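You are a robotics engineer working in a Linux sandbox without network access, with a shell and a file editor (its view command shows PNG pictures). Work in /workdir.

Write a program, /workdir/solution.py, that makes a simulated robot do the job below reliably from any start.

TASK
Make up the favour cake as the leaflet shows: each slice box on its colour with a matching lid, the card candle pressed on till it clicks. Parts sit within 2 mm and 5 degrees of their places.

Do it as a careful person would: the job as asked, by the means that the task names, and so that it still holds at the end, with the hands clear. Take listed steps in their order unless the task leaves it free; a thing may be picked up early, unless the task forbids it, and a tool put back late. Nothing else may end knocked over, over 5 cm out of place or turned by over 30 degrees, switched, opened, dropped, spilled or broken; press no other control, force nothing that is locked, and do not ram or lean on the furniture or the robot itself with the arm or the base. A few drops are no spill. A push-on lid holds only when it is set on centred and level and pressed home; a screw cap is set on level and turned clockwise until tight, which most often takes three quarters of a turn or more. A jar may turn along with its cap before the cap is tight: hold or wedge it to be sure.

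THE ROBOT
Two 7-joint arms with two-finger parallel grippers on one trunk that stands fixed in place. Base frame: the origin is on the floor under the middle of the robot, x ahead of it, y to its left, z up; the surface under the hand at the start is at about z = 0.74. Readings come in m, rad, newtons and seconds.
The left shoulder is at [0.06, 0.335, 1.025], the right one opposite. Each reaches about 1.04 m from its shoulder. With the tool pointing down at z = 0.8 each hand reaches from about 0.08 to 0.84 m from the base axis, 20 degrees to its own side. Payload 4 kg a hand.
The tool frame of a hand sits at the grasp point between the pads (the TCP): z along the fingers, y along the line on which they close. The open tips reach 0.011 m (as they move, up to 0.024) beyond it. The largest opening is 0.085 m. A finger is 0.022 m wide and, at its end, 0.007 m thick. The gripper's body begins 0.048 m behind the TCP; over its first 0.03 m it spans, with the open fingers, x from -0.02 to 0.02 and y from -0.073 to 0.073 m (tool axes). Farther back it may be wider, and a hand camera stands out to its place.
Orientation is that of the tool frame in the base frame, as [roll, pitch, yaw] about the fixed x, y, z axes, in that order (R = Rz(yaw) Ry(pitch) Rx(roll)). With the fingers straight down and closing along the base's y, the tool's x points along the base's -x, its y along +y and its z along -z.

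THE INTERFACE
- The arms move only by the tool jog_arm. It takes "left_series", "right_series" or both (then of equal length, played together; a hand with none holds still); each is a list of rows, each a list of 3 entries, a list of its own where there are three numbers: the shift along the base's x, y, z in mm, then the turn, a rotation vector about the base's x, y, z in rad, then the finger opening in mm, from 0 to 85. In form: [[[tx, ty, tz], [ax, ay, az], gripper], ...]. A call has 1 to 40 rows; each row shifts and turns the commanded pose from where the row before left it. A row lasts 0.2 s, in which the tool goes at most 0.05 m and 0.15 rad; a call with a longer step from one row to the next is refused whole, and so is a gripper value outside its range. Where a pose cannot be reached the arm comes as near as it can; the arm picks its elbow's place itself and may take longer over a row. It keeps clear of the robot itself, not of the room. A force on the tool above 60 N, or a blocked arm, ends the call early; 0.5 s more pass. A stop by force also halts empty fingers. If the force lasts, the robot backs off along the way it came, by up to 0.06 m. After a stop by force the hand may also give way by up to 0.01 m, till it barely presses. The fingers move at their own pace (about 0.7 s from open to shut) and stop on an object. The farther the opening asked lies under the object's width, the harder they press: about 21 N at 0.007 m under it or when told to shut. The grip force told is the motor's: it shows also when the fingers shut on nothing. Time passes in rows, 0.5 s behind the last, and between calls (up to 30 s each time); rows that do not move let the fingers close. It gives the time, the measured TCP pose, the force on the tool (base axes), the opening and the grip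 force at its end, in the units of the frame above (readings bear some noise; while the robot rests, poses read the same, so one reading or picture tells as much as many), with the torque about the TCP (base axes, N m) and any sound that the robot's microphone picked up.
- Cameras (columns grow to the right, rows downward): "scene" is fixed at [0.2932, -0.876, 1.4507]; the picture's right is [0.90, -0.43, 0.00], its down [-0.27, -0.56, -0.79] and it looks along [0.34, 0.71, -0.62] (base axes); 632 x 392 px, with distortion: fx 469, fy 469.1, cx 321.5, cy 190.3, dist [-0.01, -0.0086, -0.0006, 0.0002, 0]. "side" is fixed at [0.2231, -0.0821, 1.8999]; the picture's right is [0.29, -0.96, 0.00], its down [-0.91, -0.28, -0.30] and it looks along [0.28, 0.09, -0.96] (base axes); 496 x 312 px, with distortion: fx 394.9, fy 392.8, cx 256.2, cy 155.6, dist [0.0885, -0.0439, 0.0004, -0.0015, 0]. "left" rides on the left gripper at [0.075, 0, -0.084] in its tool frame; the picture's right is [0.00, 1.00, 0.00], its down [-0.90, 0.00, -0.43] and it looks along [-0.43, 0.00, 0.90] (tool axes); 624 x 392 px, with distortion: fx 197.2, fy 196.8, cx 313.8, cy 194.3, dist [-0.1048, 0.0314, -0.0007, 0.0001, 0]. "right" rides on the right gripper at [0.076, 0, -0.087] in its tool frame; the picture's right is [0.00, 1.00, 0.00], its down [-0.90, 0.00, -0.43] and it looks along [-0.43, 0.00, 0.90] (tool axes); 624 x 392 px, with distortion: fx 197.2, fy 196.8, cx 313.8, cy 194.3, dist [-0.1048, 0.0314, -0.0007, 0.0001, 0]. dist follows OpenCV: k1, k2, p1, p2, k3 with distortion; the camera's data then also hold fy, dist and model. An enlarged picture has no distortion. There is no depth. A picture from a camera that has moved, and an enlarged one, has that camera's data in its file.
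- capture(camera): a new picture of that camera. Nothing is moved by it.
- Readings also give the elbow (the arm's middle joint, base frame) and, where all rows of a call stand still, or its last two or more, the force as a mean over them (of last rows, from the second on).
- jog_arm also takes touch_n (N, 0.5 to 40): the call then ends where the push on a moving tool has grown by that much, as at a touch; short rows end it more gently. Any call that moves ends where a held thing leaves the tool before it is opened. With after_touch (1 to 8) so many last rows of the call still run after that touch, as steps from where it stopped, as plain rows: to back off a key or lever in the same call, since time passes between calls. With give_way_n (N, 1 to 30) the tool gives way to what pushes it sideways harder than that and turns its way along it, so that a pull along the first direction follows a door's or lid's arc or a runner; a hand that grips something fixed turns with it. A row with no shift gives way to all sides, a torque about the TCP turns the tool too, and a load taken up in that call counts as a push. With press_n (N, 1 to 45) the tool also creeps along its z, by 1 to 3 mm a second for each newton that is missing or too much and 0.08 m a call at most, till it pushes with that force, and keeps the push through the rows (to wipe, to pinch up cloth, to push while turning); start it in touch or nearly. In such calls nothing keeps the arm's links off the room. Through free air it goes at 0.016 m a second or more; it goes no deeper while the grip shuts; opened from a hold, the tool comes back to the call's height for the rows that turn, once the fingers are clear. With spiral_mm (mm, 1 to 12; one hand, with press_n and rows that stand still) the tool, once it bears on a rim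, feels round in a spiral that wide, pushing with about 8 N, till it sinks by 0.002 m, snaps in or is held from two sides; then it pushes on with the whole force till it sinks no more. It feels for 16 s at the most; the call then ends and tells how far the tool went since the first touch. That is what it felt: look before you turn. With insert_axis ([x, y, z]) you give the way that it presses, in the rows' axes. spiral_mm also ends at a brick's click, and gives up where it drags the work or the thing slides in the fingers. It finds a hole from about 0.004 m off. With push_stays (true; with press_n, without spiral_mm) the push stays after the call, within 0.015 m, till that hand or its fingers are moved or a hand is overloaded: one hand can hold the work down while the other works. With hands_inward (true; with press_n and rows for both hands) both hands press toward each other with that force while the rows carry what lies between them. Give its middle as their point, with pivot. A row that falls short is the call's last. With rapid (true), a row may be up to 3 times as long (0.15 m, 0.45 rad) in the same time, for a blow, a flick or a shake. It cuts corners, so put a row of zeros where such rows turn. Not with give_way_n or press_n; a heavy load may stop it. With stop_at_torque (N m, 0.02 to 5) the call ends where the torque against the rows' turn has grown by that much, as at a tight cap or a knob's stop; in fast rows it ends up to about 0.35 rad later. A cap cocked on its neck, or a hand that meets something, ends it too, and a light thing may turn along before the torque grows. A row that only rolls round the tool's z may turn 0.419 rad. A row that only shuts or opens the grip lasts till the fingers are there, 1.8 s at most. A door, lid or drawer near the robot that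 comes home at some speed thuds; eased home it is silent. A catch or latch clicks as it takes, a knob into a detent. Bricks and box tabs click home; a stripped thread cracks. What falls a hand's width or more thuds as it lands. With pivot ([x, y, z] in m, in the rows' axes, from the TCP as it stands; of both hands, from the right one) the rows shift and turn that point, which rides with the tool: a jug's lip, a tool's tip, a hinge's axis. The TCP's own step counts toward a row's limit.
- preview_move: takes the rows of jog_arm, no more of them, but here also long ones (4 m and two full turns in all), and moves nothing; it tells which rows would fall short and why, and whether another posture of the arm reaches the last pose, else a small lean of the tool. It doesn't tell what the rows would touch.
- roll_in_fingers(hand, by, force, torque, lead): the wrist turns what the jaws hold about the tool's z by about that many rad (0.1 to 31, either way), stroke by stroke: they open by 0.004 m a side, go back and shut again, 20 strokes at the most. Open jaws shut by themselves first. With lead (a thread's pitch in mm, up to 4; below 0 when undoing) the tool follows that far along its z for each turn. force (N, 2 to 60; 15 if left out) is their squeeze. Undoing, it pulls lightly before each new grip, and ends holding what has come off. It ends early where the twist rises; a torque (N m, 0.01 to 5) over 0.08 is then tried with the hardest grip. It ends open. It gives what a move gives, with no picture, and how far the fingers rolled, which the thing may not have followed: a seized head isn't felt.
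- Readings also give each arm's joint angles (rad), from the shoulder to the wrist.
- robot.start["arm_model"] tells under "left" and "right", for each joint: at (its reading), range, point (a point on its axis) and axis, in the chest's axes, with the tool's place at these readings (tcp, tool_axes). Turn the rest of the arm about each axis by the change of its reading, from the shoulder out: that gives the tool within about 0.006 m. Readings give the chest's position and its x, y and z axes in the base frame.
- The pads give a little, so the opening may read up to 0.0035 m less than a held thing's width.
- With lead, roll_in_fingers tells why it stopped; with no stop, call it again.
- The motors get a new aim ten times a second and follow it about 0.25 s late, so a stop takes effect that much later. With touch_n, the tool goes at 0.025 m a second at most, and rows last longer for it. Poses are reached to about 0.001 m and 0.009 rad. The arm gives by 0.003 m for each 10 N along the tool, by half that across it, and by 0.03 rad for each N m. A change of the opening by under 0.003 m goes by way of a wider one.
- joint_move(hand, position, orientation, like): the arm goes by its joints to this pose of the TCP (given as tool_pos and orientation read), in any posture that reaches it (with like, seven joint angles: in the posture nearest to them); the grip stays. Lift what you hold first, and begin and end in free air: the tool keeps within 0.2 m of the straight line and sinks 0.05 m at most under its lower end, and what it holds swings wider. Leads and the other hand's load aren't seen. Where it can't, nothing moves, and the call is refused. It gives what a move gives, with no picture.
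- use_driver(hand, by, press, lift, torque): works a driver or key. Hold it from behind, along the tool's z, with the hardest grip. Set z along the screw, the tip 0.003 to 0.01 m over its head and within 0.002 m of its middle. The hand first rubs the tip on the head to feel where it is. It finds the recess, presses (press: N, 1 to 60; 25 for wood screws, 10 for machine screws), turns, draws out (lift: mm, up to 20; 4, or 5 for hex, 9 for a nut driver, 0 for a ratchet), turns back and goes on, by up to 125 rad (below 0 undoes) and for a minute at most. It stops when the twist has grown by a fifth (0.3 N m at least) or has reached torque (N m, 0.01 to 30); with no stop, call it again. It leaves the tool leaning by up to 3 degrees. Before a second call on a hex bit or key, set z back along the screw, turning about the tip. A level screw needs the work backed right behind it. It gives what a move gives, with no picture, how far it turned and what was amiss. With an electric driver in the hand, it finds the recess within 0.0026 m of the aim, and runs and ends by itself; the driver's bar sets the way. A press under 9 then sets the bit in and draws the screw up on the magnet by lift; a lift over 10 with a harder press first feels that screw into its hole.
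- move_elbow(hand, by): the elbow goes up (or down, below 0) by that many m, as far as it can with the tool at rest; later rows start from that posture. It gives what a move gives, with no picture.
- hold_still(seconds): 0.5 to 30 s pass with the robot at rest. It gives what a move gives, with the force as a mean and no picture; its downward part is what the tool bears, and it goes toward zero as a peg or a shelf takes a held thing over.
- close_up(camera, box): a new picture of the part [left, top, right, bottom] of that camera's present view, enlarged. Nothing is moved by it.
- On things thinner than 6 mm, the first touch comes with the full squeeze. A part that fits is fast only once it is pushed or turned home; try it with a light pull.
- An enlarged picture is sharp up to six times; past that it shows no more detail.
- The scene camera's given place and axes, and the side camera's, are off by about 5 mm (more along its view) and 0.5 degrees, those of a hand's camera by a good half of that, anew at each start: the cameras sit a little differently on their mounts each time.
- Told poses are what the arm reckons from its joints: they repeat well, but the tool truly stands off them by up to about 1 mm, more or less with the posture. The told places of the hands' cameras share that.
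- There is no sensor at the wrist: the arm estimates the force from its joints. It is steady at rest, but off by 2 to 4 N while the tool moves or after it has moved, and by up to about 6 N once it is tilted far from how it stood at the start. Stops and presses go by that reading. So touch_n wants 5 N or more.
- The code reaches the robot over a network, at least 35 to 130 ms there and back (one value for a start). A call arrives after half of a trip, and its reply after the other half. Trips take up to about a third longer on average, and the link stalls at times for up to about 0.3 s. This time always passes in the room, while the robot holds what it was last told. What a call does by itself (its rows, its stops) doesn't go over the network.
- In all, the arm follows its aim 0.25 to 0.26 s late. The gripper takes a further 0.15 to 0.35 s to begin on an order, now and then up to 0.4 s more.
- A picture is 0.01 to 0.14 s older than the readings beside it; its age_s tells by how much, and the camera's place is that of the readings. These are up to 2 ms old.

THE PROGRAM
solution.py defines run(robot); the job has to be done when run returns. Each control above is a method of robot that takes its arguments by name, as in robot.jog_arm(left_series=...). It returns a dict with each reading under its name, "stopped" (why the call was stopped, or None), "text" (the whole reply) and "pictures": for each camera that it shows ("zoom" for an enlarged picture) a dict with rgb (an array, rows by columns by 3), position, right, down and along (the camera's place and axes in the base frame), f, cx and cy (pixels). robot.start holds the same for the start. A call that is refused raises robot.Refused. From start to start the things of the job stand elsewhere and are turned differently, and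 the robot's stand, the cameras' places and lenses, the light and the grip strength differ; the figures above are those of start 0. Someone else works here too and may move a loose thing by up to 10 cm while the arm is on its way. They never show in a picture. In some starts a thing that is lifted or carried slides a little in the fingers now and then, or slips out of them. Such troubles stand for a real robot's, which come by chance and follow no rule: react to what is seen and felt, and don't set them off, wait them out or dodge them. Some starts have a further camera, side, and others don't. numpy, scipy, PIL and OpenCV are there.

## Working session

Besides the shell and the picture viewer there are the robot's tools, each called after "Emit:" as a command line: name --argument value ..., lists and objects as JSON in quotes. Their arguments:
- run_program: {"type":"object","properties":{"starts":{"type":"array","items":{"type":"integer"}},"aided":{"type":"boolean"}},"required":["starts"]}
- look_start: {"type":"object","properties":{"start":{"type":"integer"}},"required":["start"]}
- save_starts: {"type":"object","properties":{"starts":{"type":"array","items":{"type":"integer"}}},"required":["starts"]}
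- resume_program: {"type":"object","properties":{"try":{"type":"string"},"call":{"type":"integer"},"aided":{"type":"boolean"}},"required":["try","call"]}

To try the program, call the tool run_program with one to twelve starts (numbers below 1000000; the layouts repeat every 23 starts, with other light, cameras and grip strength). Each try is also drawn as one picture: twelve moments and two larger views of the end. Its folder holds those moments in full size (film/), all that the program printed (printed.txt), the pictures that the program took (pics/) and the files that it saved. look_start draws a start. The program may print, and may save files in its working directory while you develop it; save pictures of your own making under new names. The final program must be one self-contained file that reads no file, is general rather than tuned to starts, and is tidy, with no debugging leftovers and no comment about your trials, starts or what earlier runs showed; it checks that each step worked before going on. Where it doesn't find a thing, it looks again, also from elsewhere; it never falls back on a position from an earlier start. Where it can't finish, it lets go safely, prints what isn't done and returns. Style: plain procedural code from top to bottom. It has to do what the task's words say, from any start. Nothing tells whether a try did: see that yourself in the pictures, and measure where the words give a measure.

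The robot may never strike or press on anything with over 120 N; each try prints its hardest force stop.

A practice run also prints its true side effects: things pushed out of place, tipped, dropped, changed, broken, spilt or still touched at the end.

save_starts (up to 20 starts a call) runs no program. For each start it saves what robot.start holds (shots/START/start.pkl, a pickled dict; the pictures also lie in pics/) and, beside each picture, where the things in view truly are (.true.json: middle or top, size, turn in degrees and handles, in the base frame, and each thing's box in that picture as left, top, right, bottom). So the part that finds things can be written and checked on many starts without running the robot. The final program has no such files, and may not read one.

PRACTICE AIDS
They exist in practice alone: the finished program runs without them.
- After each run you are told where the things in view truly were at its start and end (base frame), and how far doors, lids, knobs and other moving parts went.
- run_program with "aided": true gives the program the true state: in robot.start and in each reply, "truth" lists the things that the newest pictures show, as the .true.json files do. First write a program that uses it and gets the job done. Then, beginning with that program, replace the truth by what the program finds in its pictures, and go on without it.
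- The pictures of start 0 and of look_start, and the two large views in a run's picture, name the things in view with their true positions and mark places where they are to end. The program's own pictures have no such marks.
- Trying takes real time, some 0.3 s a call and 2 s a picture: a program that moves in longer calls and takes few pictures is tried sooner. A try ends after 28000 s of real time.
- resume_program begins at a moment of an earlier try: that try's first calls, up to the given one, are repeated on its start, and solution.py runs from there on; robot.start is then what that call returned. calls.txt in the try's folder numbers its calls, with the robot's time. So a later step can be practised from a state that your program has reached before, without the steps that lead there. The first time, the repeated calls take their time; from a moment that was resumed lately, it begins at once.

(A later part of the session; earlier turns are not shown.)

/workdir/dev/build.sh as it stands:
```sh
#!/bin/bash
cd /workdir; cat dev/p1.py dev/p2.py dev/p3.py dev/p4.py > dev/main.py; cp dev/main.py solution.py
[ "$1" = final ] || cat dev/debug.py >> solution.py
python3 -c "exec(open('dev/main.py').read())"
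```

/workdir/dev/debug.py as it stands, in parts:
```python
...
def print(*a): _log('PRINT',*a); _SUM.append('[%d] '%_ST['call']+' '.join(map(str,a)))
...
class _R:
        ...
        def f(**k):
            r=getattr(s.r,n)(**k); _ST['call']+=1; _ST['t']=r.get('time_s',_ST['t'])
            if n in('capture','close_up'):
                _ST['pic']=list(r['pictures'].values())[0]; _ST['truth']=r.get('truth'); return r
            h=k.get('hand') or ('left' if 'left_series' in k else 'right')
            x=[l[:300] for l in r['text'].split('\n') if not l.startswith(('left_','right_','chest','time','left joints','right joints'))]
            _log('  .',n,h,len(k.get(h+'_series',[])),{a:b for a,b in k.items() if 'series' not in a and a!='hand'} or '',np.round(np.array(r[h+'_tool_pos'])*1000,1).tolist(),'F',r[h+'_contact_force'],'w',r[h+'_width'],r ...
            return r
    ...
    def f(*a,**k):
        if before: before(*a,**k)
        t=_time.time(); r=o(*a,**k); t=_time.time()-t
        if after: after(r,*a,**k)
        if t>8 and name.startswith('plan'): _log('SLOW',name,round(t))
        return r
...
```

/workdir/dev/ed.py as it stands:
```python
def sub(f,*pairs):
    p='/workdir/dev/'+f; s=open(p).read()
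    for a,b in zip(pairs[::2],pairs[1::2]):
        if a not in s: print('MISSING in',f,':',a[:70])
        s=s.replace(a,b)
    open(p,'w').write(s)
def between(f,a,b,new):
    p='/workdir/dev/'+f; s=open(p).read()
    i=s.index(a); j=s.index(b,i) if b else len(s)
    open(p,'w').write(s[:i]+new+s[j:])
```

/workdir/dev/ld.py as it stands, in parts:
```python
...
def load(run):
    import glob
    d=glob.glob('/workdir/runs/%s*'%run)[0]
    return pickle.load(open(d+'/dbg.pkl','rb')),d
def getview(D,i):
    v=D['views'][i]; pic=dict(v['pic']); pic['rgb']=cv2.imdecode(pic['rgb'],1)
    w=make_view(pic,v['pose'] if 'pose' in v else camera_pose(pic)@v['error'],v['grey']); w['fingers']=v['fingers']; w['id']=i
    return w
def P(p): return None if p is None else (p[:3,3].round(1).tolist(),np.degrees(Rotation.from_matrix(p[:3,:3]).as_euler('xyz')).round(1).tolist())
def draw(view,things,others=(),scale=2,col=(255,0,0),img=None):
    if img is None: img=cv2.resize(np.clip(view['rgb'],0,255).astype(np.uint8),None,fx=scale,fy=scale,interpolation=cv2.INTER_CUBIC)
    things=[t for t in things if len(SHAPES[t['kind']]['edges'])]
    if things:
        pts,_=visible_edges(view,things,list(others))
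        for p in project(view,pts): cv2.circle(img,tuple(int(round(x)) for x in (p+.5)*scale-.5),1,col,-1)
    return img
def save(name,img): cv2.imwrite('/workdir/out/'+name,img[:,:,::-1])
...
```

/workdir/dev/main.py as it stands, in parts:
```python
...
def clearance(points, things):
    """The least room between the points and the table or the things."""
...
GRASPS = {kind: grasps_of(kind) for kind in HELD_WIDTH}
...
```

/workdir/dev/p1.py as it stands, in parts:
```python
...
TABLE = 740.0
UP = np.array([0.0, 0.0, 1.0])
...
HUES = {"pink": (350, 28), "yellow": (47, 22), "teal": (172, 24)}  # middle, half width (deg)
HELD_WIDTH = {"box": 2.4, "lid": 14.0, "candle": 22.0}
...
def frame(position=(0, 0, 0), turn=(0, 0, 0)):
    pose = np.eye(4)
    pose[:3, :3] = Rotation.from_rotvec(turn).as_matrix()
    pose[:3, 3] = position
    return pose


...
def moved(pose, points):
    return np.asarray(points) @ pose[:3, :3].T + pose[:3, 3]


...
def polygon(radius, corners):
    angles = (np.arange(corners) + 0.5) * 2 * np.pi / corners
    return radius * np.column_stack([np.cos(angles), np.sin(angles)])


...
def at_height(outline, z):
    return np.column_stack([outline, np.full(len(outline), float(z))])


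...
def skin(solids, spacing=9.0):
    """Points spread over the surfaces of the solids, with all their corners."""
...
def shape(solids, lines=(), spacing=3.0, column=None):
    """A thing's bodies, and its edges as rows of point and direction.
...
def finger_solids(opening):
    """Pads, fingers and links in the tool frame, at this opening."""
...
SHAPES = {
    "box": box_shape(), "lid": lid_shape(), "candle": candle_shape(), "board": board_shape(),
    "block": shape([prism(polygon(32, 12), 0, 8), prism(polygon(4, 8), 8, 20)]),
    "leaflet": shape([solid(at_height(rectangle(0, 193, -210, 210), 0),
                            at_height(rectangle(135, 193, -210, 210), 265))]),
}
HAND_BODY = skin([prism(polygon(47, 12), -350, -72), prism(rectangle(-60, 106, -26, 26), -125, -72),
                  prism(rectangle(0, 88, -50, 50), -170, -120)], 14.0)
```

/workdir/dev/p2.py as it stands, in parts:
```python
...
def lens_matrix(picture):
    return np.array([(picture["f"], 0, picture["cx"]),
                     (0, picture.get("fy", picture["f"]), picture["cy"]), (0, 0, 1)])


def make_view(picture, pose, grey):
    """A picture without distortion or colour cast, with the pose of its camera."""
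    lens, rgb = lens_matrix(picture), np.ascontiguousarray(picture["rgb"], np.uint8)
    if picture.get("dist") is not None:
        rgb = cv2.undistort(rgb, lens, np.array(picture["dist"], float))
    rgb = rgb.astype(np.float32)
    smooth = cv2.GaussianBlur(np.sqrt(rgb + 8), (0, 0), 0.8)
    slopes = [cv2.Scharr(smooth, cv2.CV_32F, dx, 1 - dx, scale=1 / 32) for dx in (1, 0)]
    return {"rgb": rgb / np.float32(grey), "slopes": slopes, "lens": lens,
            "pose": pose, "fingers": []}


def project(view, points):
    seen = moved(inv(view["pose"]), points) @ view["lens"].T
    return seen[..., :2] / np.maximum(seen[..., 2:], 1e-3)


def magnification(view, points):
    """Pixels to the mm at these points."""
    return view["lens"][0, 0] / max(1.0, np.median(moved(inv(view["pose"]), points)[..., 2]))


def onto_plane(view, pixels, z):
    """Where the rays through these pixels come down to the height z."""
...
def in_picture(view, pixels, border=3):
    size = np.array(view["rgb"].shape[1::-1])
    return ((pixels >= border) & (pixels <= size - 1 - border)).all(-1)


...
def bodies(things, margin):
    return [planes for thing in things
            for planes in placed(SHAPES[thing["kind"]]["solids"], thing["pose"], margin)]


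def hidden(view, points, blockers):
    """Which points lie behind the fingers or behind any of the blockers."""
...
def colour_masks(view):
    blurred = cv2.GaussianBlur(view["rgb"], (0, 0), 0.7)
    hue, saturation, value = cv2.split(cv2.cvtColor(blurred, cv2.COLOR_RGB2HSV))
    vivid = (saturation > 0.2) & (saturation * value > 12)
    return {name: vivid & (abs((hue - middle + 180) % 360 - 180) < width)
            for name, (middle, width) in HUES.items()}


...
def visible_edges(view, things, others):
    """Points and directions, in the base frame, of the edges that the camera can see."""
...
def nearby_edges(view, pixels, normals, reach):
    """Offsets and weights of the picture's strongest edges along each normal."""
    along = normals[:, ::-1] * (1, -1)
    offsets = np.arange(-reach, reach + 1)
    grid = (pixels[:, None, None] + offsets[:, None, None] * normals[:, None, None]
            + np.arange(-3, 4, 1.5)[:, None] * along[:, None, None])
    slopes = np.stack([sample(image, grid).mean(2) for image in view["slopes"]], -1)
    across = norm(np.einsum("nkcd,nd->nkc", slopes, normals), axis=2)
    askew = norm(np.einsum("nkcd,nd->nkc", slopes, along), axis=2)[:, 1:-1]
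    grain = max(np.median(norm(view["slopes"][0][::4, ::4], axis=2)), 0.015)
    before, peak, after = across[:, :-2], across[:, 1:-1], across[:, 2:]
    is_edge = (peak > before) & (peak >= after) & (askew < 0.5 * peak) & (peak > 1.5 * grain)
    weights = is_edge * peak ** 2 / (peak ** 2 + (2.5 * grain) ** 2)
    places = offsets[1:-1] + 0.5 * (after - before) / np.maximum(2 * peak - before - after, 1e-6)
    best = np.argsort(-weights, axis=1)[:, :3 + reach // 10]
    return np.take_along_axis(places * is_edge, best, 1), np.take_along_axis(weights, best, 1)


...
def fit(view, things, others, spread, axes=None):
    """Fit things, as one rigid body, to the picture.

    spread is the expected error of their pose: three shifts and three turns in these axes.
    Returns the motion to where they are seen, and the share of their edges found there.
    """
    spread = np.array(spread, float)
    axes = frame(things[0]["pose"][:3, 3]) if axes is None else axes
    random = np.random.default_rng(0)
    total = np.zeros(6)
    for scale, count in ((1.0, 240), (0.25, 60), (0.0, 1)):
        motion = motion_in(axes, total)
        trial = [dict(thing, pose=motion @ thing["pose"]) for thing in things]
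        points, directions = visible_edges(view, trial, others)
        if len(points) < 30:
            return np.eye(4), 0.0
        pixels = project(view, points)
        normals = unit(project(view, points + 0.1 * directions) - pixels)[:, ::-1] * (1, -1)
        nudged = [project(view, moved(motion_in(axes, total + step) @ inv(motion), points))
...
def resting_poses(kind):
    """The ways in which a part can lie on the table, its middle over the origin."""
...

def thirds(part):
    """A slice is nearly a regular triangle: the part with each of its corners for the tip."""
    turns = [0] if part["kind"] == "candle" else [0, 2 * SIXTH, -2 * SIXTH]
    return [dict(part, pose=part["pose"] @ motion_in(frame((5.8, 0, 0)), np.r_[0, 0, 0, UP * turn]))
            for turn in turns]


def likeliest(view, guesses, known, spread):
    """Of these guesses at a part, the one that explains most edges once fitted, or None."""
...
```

```bash
cd /workdir
cat > /tmp/e.py <<'EOF'
exec(open('/workdir/dev/ed.py').read())
sub('p2.py',
'''    return {"rgb": rgb / np.float32(grey), "slopes": slopes, "lens": lens,
            "pose": pose, "fingers": []}''','''    grain = max(np.median(norm(slopes[0], axis=2)), 0.015)
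    return {"rgb": rgb / np.float32(grey), "slopes": slopes, "grain": grain, "lens": lens,
            "pose": pose, "fingers": []}''',
'''    grain = max(np.median(norm(view["slopes"][0][::4, ::4], axis=2)), 0.015)
    before, peak, after = across[:, :-2], across[:, 1:-1], across[:, 2:]''','''    before, peak, after, grain = across[:, :-2], across[:, 1:-1], across[:, 2:], view["grain"]''',
'((1.0, 240), (0.25, 60), (0.0, 1))','((1.0, 240), (0.5, 100), (0.2, 30), (0.0, 1))',
'''def thirds(part):''','''def strange_edges(view, colour, known):
    """For 12 directions, each pixel's distance to an edge of this colour that nothing explains."""
    across, down = [slope / view["grain"] for slope in view["slopes"]]
    edges = cv2.Canny(np.int16(20 * across), np.int16(20 * down), 40, 80, L2gradient=True)
    edges &= cv2.dilate(np.uint8(colour_masks(view)[colour]), np.ones((7, 7), np.uint8))
    normals = np.angle(((across + 1j * down) ** 2).sum(2))
    for thing in known:
        if len(SHAPES[thing["kind"]]["edges"]):
            points, directions = visible_edges(view, [thing], [t for t in known if t is not thing])
            dashes = project(view, np.stack([points - 2 * directions, points + 2 * directions], 1))
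            cv2.polylines(edges, list(np.int32(dashes.round())), False, 0, 3)
    return np.array([cv2.distanceTransform(
        np.uint8((edges == 0) | (np.cos(normals - k * np.pi / 6) > -0.85)), cv2.DIST_L2, 3)
        for k in range(12)])


def top_edges(kind, rest):
    """Short stretches, as pairs of points, of the edges that show from anywhere above a part."""
    part = {"kind": kind, "pose": rest}
    view = {"pose": frame(500 * UP, (np.pi, 0, 0)), "rgb": np.zeros((9, 9)), "fingers": [],
            "lens": lens_matrix({"f": 1, "cx": 4, "cy": 4})}
    points, directions = visible_edges(view, [part], [])
    covered = [hidden(dict(view, pose=frame(eye)), points, bodies([part], -0.5))
               for eye in at_height(polygon(130, 5), 500)]
    stretches = np.stack([points, points + directions], 1)[~np.any(covered, axis=0)]
    return stretches[np.linspace(0, len(stretches) - 1, 48).astype(int)]


def guess_from_edges(view, distances, kind, rest):
    """Merits and poses of a part that lies about as at rest, maybe askew on other things."""
    random, stretches = np.random.default_rng(0), top_edges(kind, rest)
    size = np.array(distances.shape[:0:-1])
    scale = magnification(view, onto_plane(view, size / 2, TABLE + 30))

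    def poses_of(states):
        turns = Rotation.from_rotvec(states[:, 3:] * (1, 1, 0)) * Rotation.from_rotvec(states[:, 3:] * UP)
        return onto_plane(view, states[:, :2], TABLE + states[:, 2:3]), turns

    def merits(states, width):
        places, turns = poses_of(states)
        points = (stretches.reshape(-1, 3) - middle) @ turns.as_matrix().transpose(0, 2, 1)
        pixels = project(view, points + places[:, None])
        ways = np.rint(np.angle((pixels[:, 1::2] - pixels[:, ::2]) @ (1, 1j)) * 12 / np.pi)
        columns, rows = np.clip(pixels[:, ::2].round(), 0, size - 1).astype(int).T
        return np.mean(1 / (1 + (distances[ways.T.astype(int) % 12, rows, columns] / width) ** 2), 0)

    middle = stretches.mean((0, 1))
    states = random.uniform((0, 0, 0, -0.4, -0.4, 0), (*size, 60, 0.4, 0.4, 2 * np.pi), (24000, 6))
    states[::2, 2:5] *= 0.1
    states[:, 2] += middle[2]
    states = states[np.argsort(-merits(states, 5 * scale))[:150]]
    for width in np.geomspace(5, 1, 12):
        jitter = random.normal(size=(24, len(states), 6)) * np.linspace(0, width, 24)[:, None, None]
        trials = states + jitter * (scale, scale, 2.5, 0.04, 0.04, 0.03)
        merit = merits(trials.reshape(-1, 6), width * scale).reshape(24, -1)
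        states = trials[merit.argmax(0), np.arange(len(states))]
    places, turns = poses_of(states)
    return [(value, frame(place, turn) @ frame(-middle) @ rest)
            for value, place, turn in zip(merit.max(0), places, turns.as_rotvec())]


def thirds(part):''')
open('/workdir/dev/p2.py','a').write('''def recognise_anyhow(view, kind, colour, known):
    """A part of this kind and colour in the view, however it has come to lie, or None."""
    distances = strange_edges(view, colour or "pink", known)
    guesses = []
    for rest in resting_poses(kind):
        places = []
        for merit, pose in sorted(guess_from_edges(view, distances, kind, rest), key=lambda g: -g[0]):
            place = moved(pose, (6, 0, 10))
            if merit > 0.3 and all(norm(place - other) > 15 for other in places):
                places.append(place)
                guesses.append((merit - 0.05 * len(places), {"kind": kind, "colour": colour, "pose": pose}))
    guesses = [third for _, part in sorted(guesses, key=lambda g: -g[0])[:6] for third in thirds(part)]
    part = likeliest(view, guesses, known, (3, 3, 6, 0.1, 0.1, 0.05))
    if part:
        part = likeliest(view, thirds(part), known, (2, 2, 4, 0.07, 0.07, 0.03))
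    return part


''')
EOF
tail -c 50 dev/p2.py | od -c | tail -3; python3 /tmp/e.py; dev/build.sh; cat > /tmp/t.py <<'EOF'
exec(open('/workdir/dev/ld.py').read())
import time
for k in HELD_WIDTH: print(k,[P(p)[1] for p in resting_poses(k)])
D,d=load('013_start16'); f=D['fits'][1]; print(fit(getview(D,9),f['things'],f['others'],f['spread'])[1])
D,d=load('013_start7')
ims=[]
for i in sorted(D['views']):
    if i<224: continue
    v=getview(D,i); px=project(v,np.array([633,-84,756.])); m=magnification(v,np.array([633,-84,756.]))
    if in_picture(v,px): 
        t=time.time(); K=D['views'][i]['things']
        col=[c for c in HUES if sum(x['kind']=='lid' and x['colour']==c for x in K)<2][0]
        p=recognise_anyhow(v,'lid',col,K); print(i,px,m,col,p and P(p['pose']),time.time()-t)
        ims.append(draw(v,[p] if p else [],K,scale=.85))
ims=[cv2.copyMakeBorder(i,0,335-i.shape[0],0,532-i.shape[1],0) for i in ims][:6]
while len(ims)%3: ims.append(ims[0]*0)
save('a.png',np.vstack([np.hstack(ims[i:i+3]) for i in range(0,len(ims),3)]))
EOF
OMP_NUM_THREADS=1 python3 /tmp/t.py
```

```text
0000040                   r   e   t   u   r   n       N   o   n   e  \n
0000060  \n  \n
0000062
box [[0.0, -90.0, 0.0], [90.0, -30.0, -30.0], [-90.0, -30.0, 30.0], [0.0, 0.0, 0.0], [180.0, 0.0, 180.0], [-0.0, 90.0, 0.0]]
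lid [[0.0, -90.0, 0.0], [90.0, -30.0, -30.0], [-90.0, -30.0, 30.0], [180.0, -25.9, 180.0], [146.7, -17.6, -54.7], [-146.7, -17.6, 54.7], [0.0, 0.0, 0.0], [180.0, 0.0, 180.0], [162.0, 10.1, 58.4], [-162.0, 10.1, -58.4], [180.0, 39.5, 180.0], [-0.0, 90.0, 0.0]]
candle [[0.0, -90.0, 0.0], [90.0, -75.0, -75.0], [-90.0, -75.0, 75.0], [90.0, -60.0, -60.0], [-90.0, -60.0, 60.0], [90.0, -45.0, -45.0], [-90.0, -45.0, 45.0], [90.0, -30.0, -30.0], [-90.0, -30.0, 30.0], [90.0, -15.0, -15.0], [-90.0, -15.0, 15.0], [90.0, 0.0, 0.0], [0.0, 0.0, 0.0], [-90.0, 0.0, 0.0], [90.0, 15.0, 15.0], [-90.0, 15.0, -15.0], [90.0, 30.0, 30.0], [-90.0, 30.0, -30.0], [90.0, 45.0, 45.0], [-90.0, 45.0, -45.0], [90.0, 60.0, 60.0], [-90.0, 60.0, -60.0], [90.0, 75.0, 75.0], [-90.0, 75.0, -75.0], [-0.0, 90.0, 0.0]]
0.8886847300669943
227 [300.88  47.72] 0.6673557901093211 teal ([632.9, -85.0, 743.0], [-4.5, -2.5, 163.0]) 6.408379793167114
228 [319.71 233.96] 2.416965036998363 teal ([632.8, -84.2, 741.7], [-6.8, -3.2, 163.1]) 6.879900693893433
231 [286.42 153.6 ] 0.5464377499070591 teal ([629.4, -82.1, 765.0], [-177.8, 4.6, 163.2]) 5.741948127746582
232 [342.72 200.5 ] 2.8978935033103568 teal ([632.3, -83.5, 741.2], [-6.9, -3.3, 163.0]) 7.029292106628418
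234 [240.45  85.52] 0.6223720034422497 teal ([632.2, -88.4, 771.6], [169.1, -5.9, 164.2]) 6.641049385070801
235 [308.56 241.07] 2.4405693218148667 teal ([634.7, -83.6, 740.7], [-7.2, -3.0, 162.8]) 7.205425500869751
237 [306.05 202.88] 0.48272695149198797 teal ([635.5, -103.2, 786.2], [163.4, -3.2, 161.0]) 6.310801982879639
238 [303.73 245.1 ] 2.943606283819044 teal ([632.1, -81.2, 740.5], [-7.1, -4.4, 162.9]) 5.949843883514404
240 [220.02  21.45] 0.6961323578754212 teal ([632.7, -89.8, 768.3], [160.7, -8.6, 165.8]) 5.763726711273193
241 [288.56 156.04] 2.7506406351750923 teal ([634.0, -81.8, 741.7], [-6.9, -3.8, 162.9]) 6.699145793914795
246 [421.13 168.02] 0.5238923402170459 teal ([623.9, -68.0, 761.5], [-166.9, -45.9, -86.3]) 6.278759717941284
247 [313.59 193.28] 2.9589821933759923 teal ([633.7, -82.7, 744.2], [-7.2, -3.9, 163.2]) 6.950913429260254
258 [333.77 261.61] 0.41344261603577176 teal None 5.079667806625366
259 [388.24 192.04] 3.0068935087145228 teal ([632.9, -85.3, 742.2], [-6.7, -3.6, 163.1]) 6.3211424350738525
262 [298.58  10.93] 3.2201104786967654 teal None 6.254525661468506
269 [345.28 293.98] 0.3743357837186204 teal None 6.389229774475098
271 [312.46 235.42] 2.8335244642838986 teal ([632.8, -83.2, 744.8], [-6.2, -3.7, 162.8]) 7.174241304397583
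274 [267.66 329.14] 0.33354874452557376 teal None 5.245676755905151<sys>:0: UserWarning: Gimbal lock detected. Setting third angle to zero since it is not possible to uniquely determine all angles.
<string>:320: RuntimeWarning: divide by zero encountered in scalar divide
```

View /workdir/out/a.png

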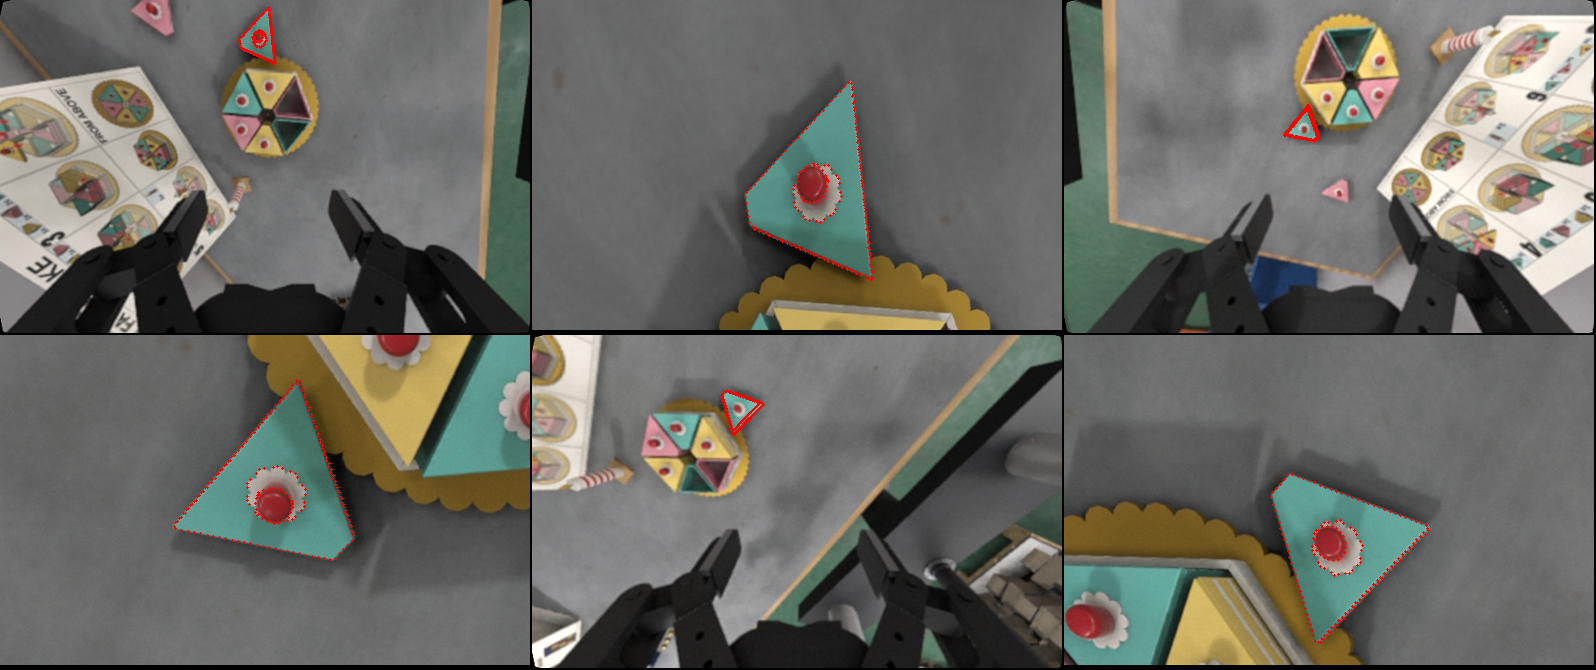

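```bash
cd /workdir && cat > /tmp/t.py <<'EOF'
exec(open('/workdir/dev/ld.py').read())
ims=[]
for r,ids in (('013_start20',(23,47,48,50,53,56,58)),('013_start8',(23,24,25,28,42,44,45,46)),('013_start17',(25,43,44,46,47)),('013_start9',(24,28,29,48,49))):
    D,d=load(r)
    for i in ids:
        im=cv2.resize(draw(getview(D,i),[],scale=1),(312,194)); cv2.putText(im,r[9:]+':'+str(i),(5,20),0,.6,(255,255,0),2); ims.append(im)
save('a.png',np.vstack([np.hstack(ims[i:i+5]) for i in range(0,25,5)]))
EOF
python3 /tmp/t.py 2>/dev/null
```

```text
(no output)
```

View /workdir/out/a.png

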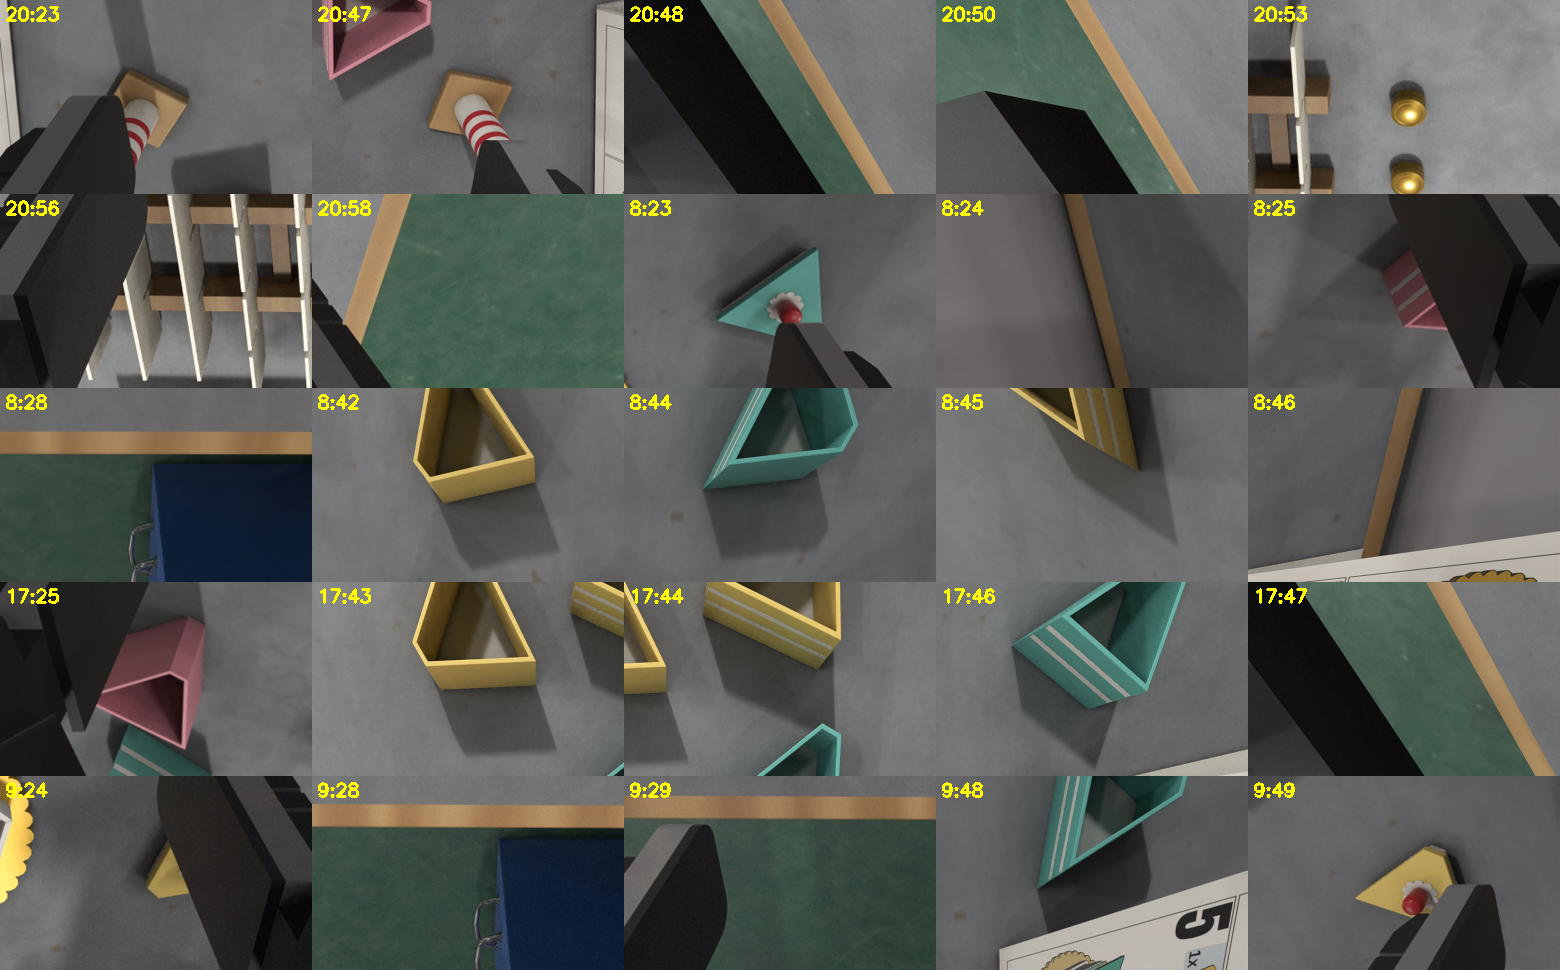

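```bash
cd /workdir && cat > /tmp/t.py <<'EOF'
exec(open('/workdir/dev/ld.py').read())
g,c=GRASPS['box']; part={'kind':'box','pose':frame((0,0,2000))}
def fine(o): return np.vstack([skin(finger_solids(o),3),HAND_BODY])
for o in (20.4,14.4,2.4):
    H=fine(o); r=np.array([clearance(moved(part['pose']@x,H),[part]) for x in g]).reshape(6,-1)[::2]
    print(o); print(r.round(0).astype(int))
EOF
python3 /tmp/t.py
```

```text
20.4
[[1 3 3 4 4 5 5 5 6 6 7 7 8 7 7 6 5 4 4 3 3 3 2 2 2 2 1]
 [1 4 5 6 6 6 7 8 8 9 9 9 9 9 9 9 9 8 8 8 7 6 6 6 5 4 1]
 [1 2 2 2 3 3 3 4 4 5 6 6 7 8 8 7 7 6 6 5 5 5 4 4 3 3 1]]
14.4
[[1 4 5 5 6 6 6 6 6 6 6 6 6 6 6 6 6 6 5 5 4 4 4 3 4 2 2]
 [1 4 6 6 6 6 6 6 6 6 6 6 6 6 6 6 6 6 6 6 6 6 6 6 5 4 1]
 [2 2 4 4 4 4 5 5 6 6 6 6 6 6 6 6 6 6 6 6 6 6 6 5 5 4 1]]
2.4
[[0 0 0 0 0 0 0 0 0 0 0 0 0 0 0 0 0 0 0 0 0 0 0 0 0 0 0]
 [0 0 0 0 0 0 0 0 0 0 0 0 0 0 0 0 0 0 0 0 0 0 0 0 0 0 0]
 [0 0 0 0 0 0 0 0 0 0 0 0 0 0 0 0 0 0 0 0 0 0 0 0 0 0 0]]
```

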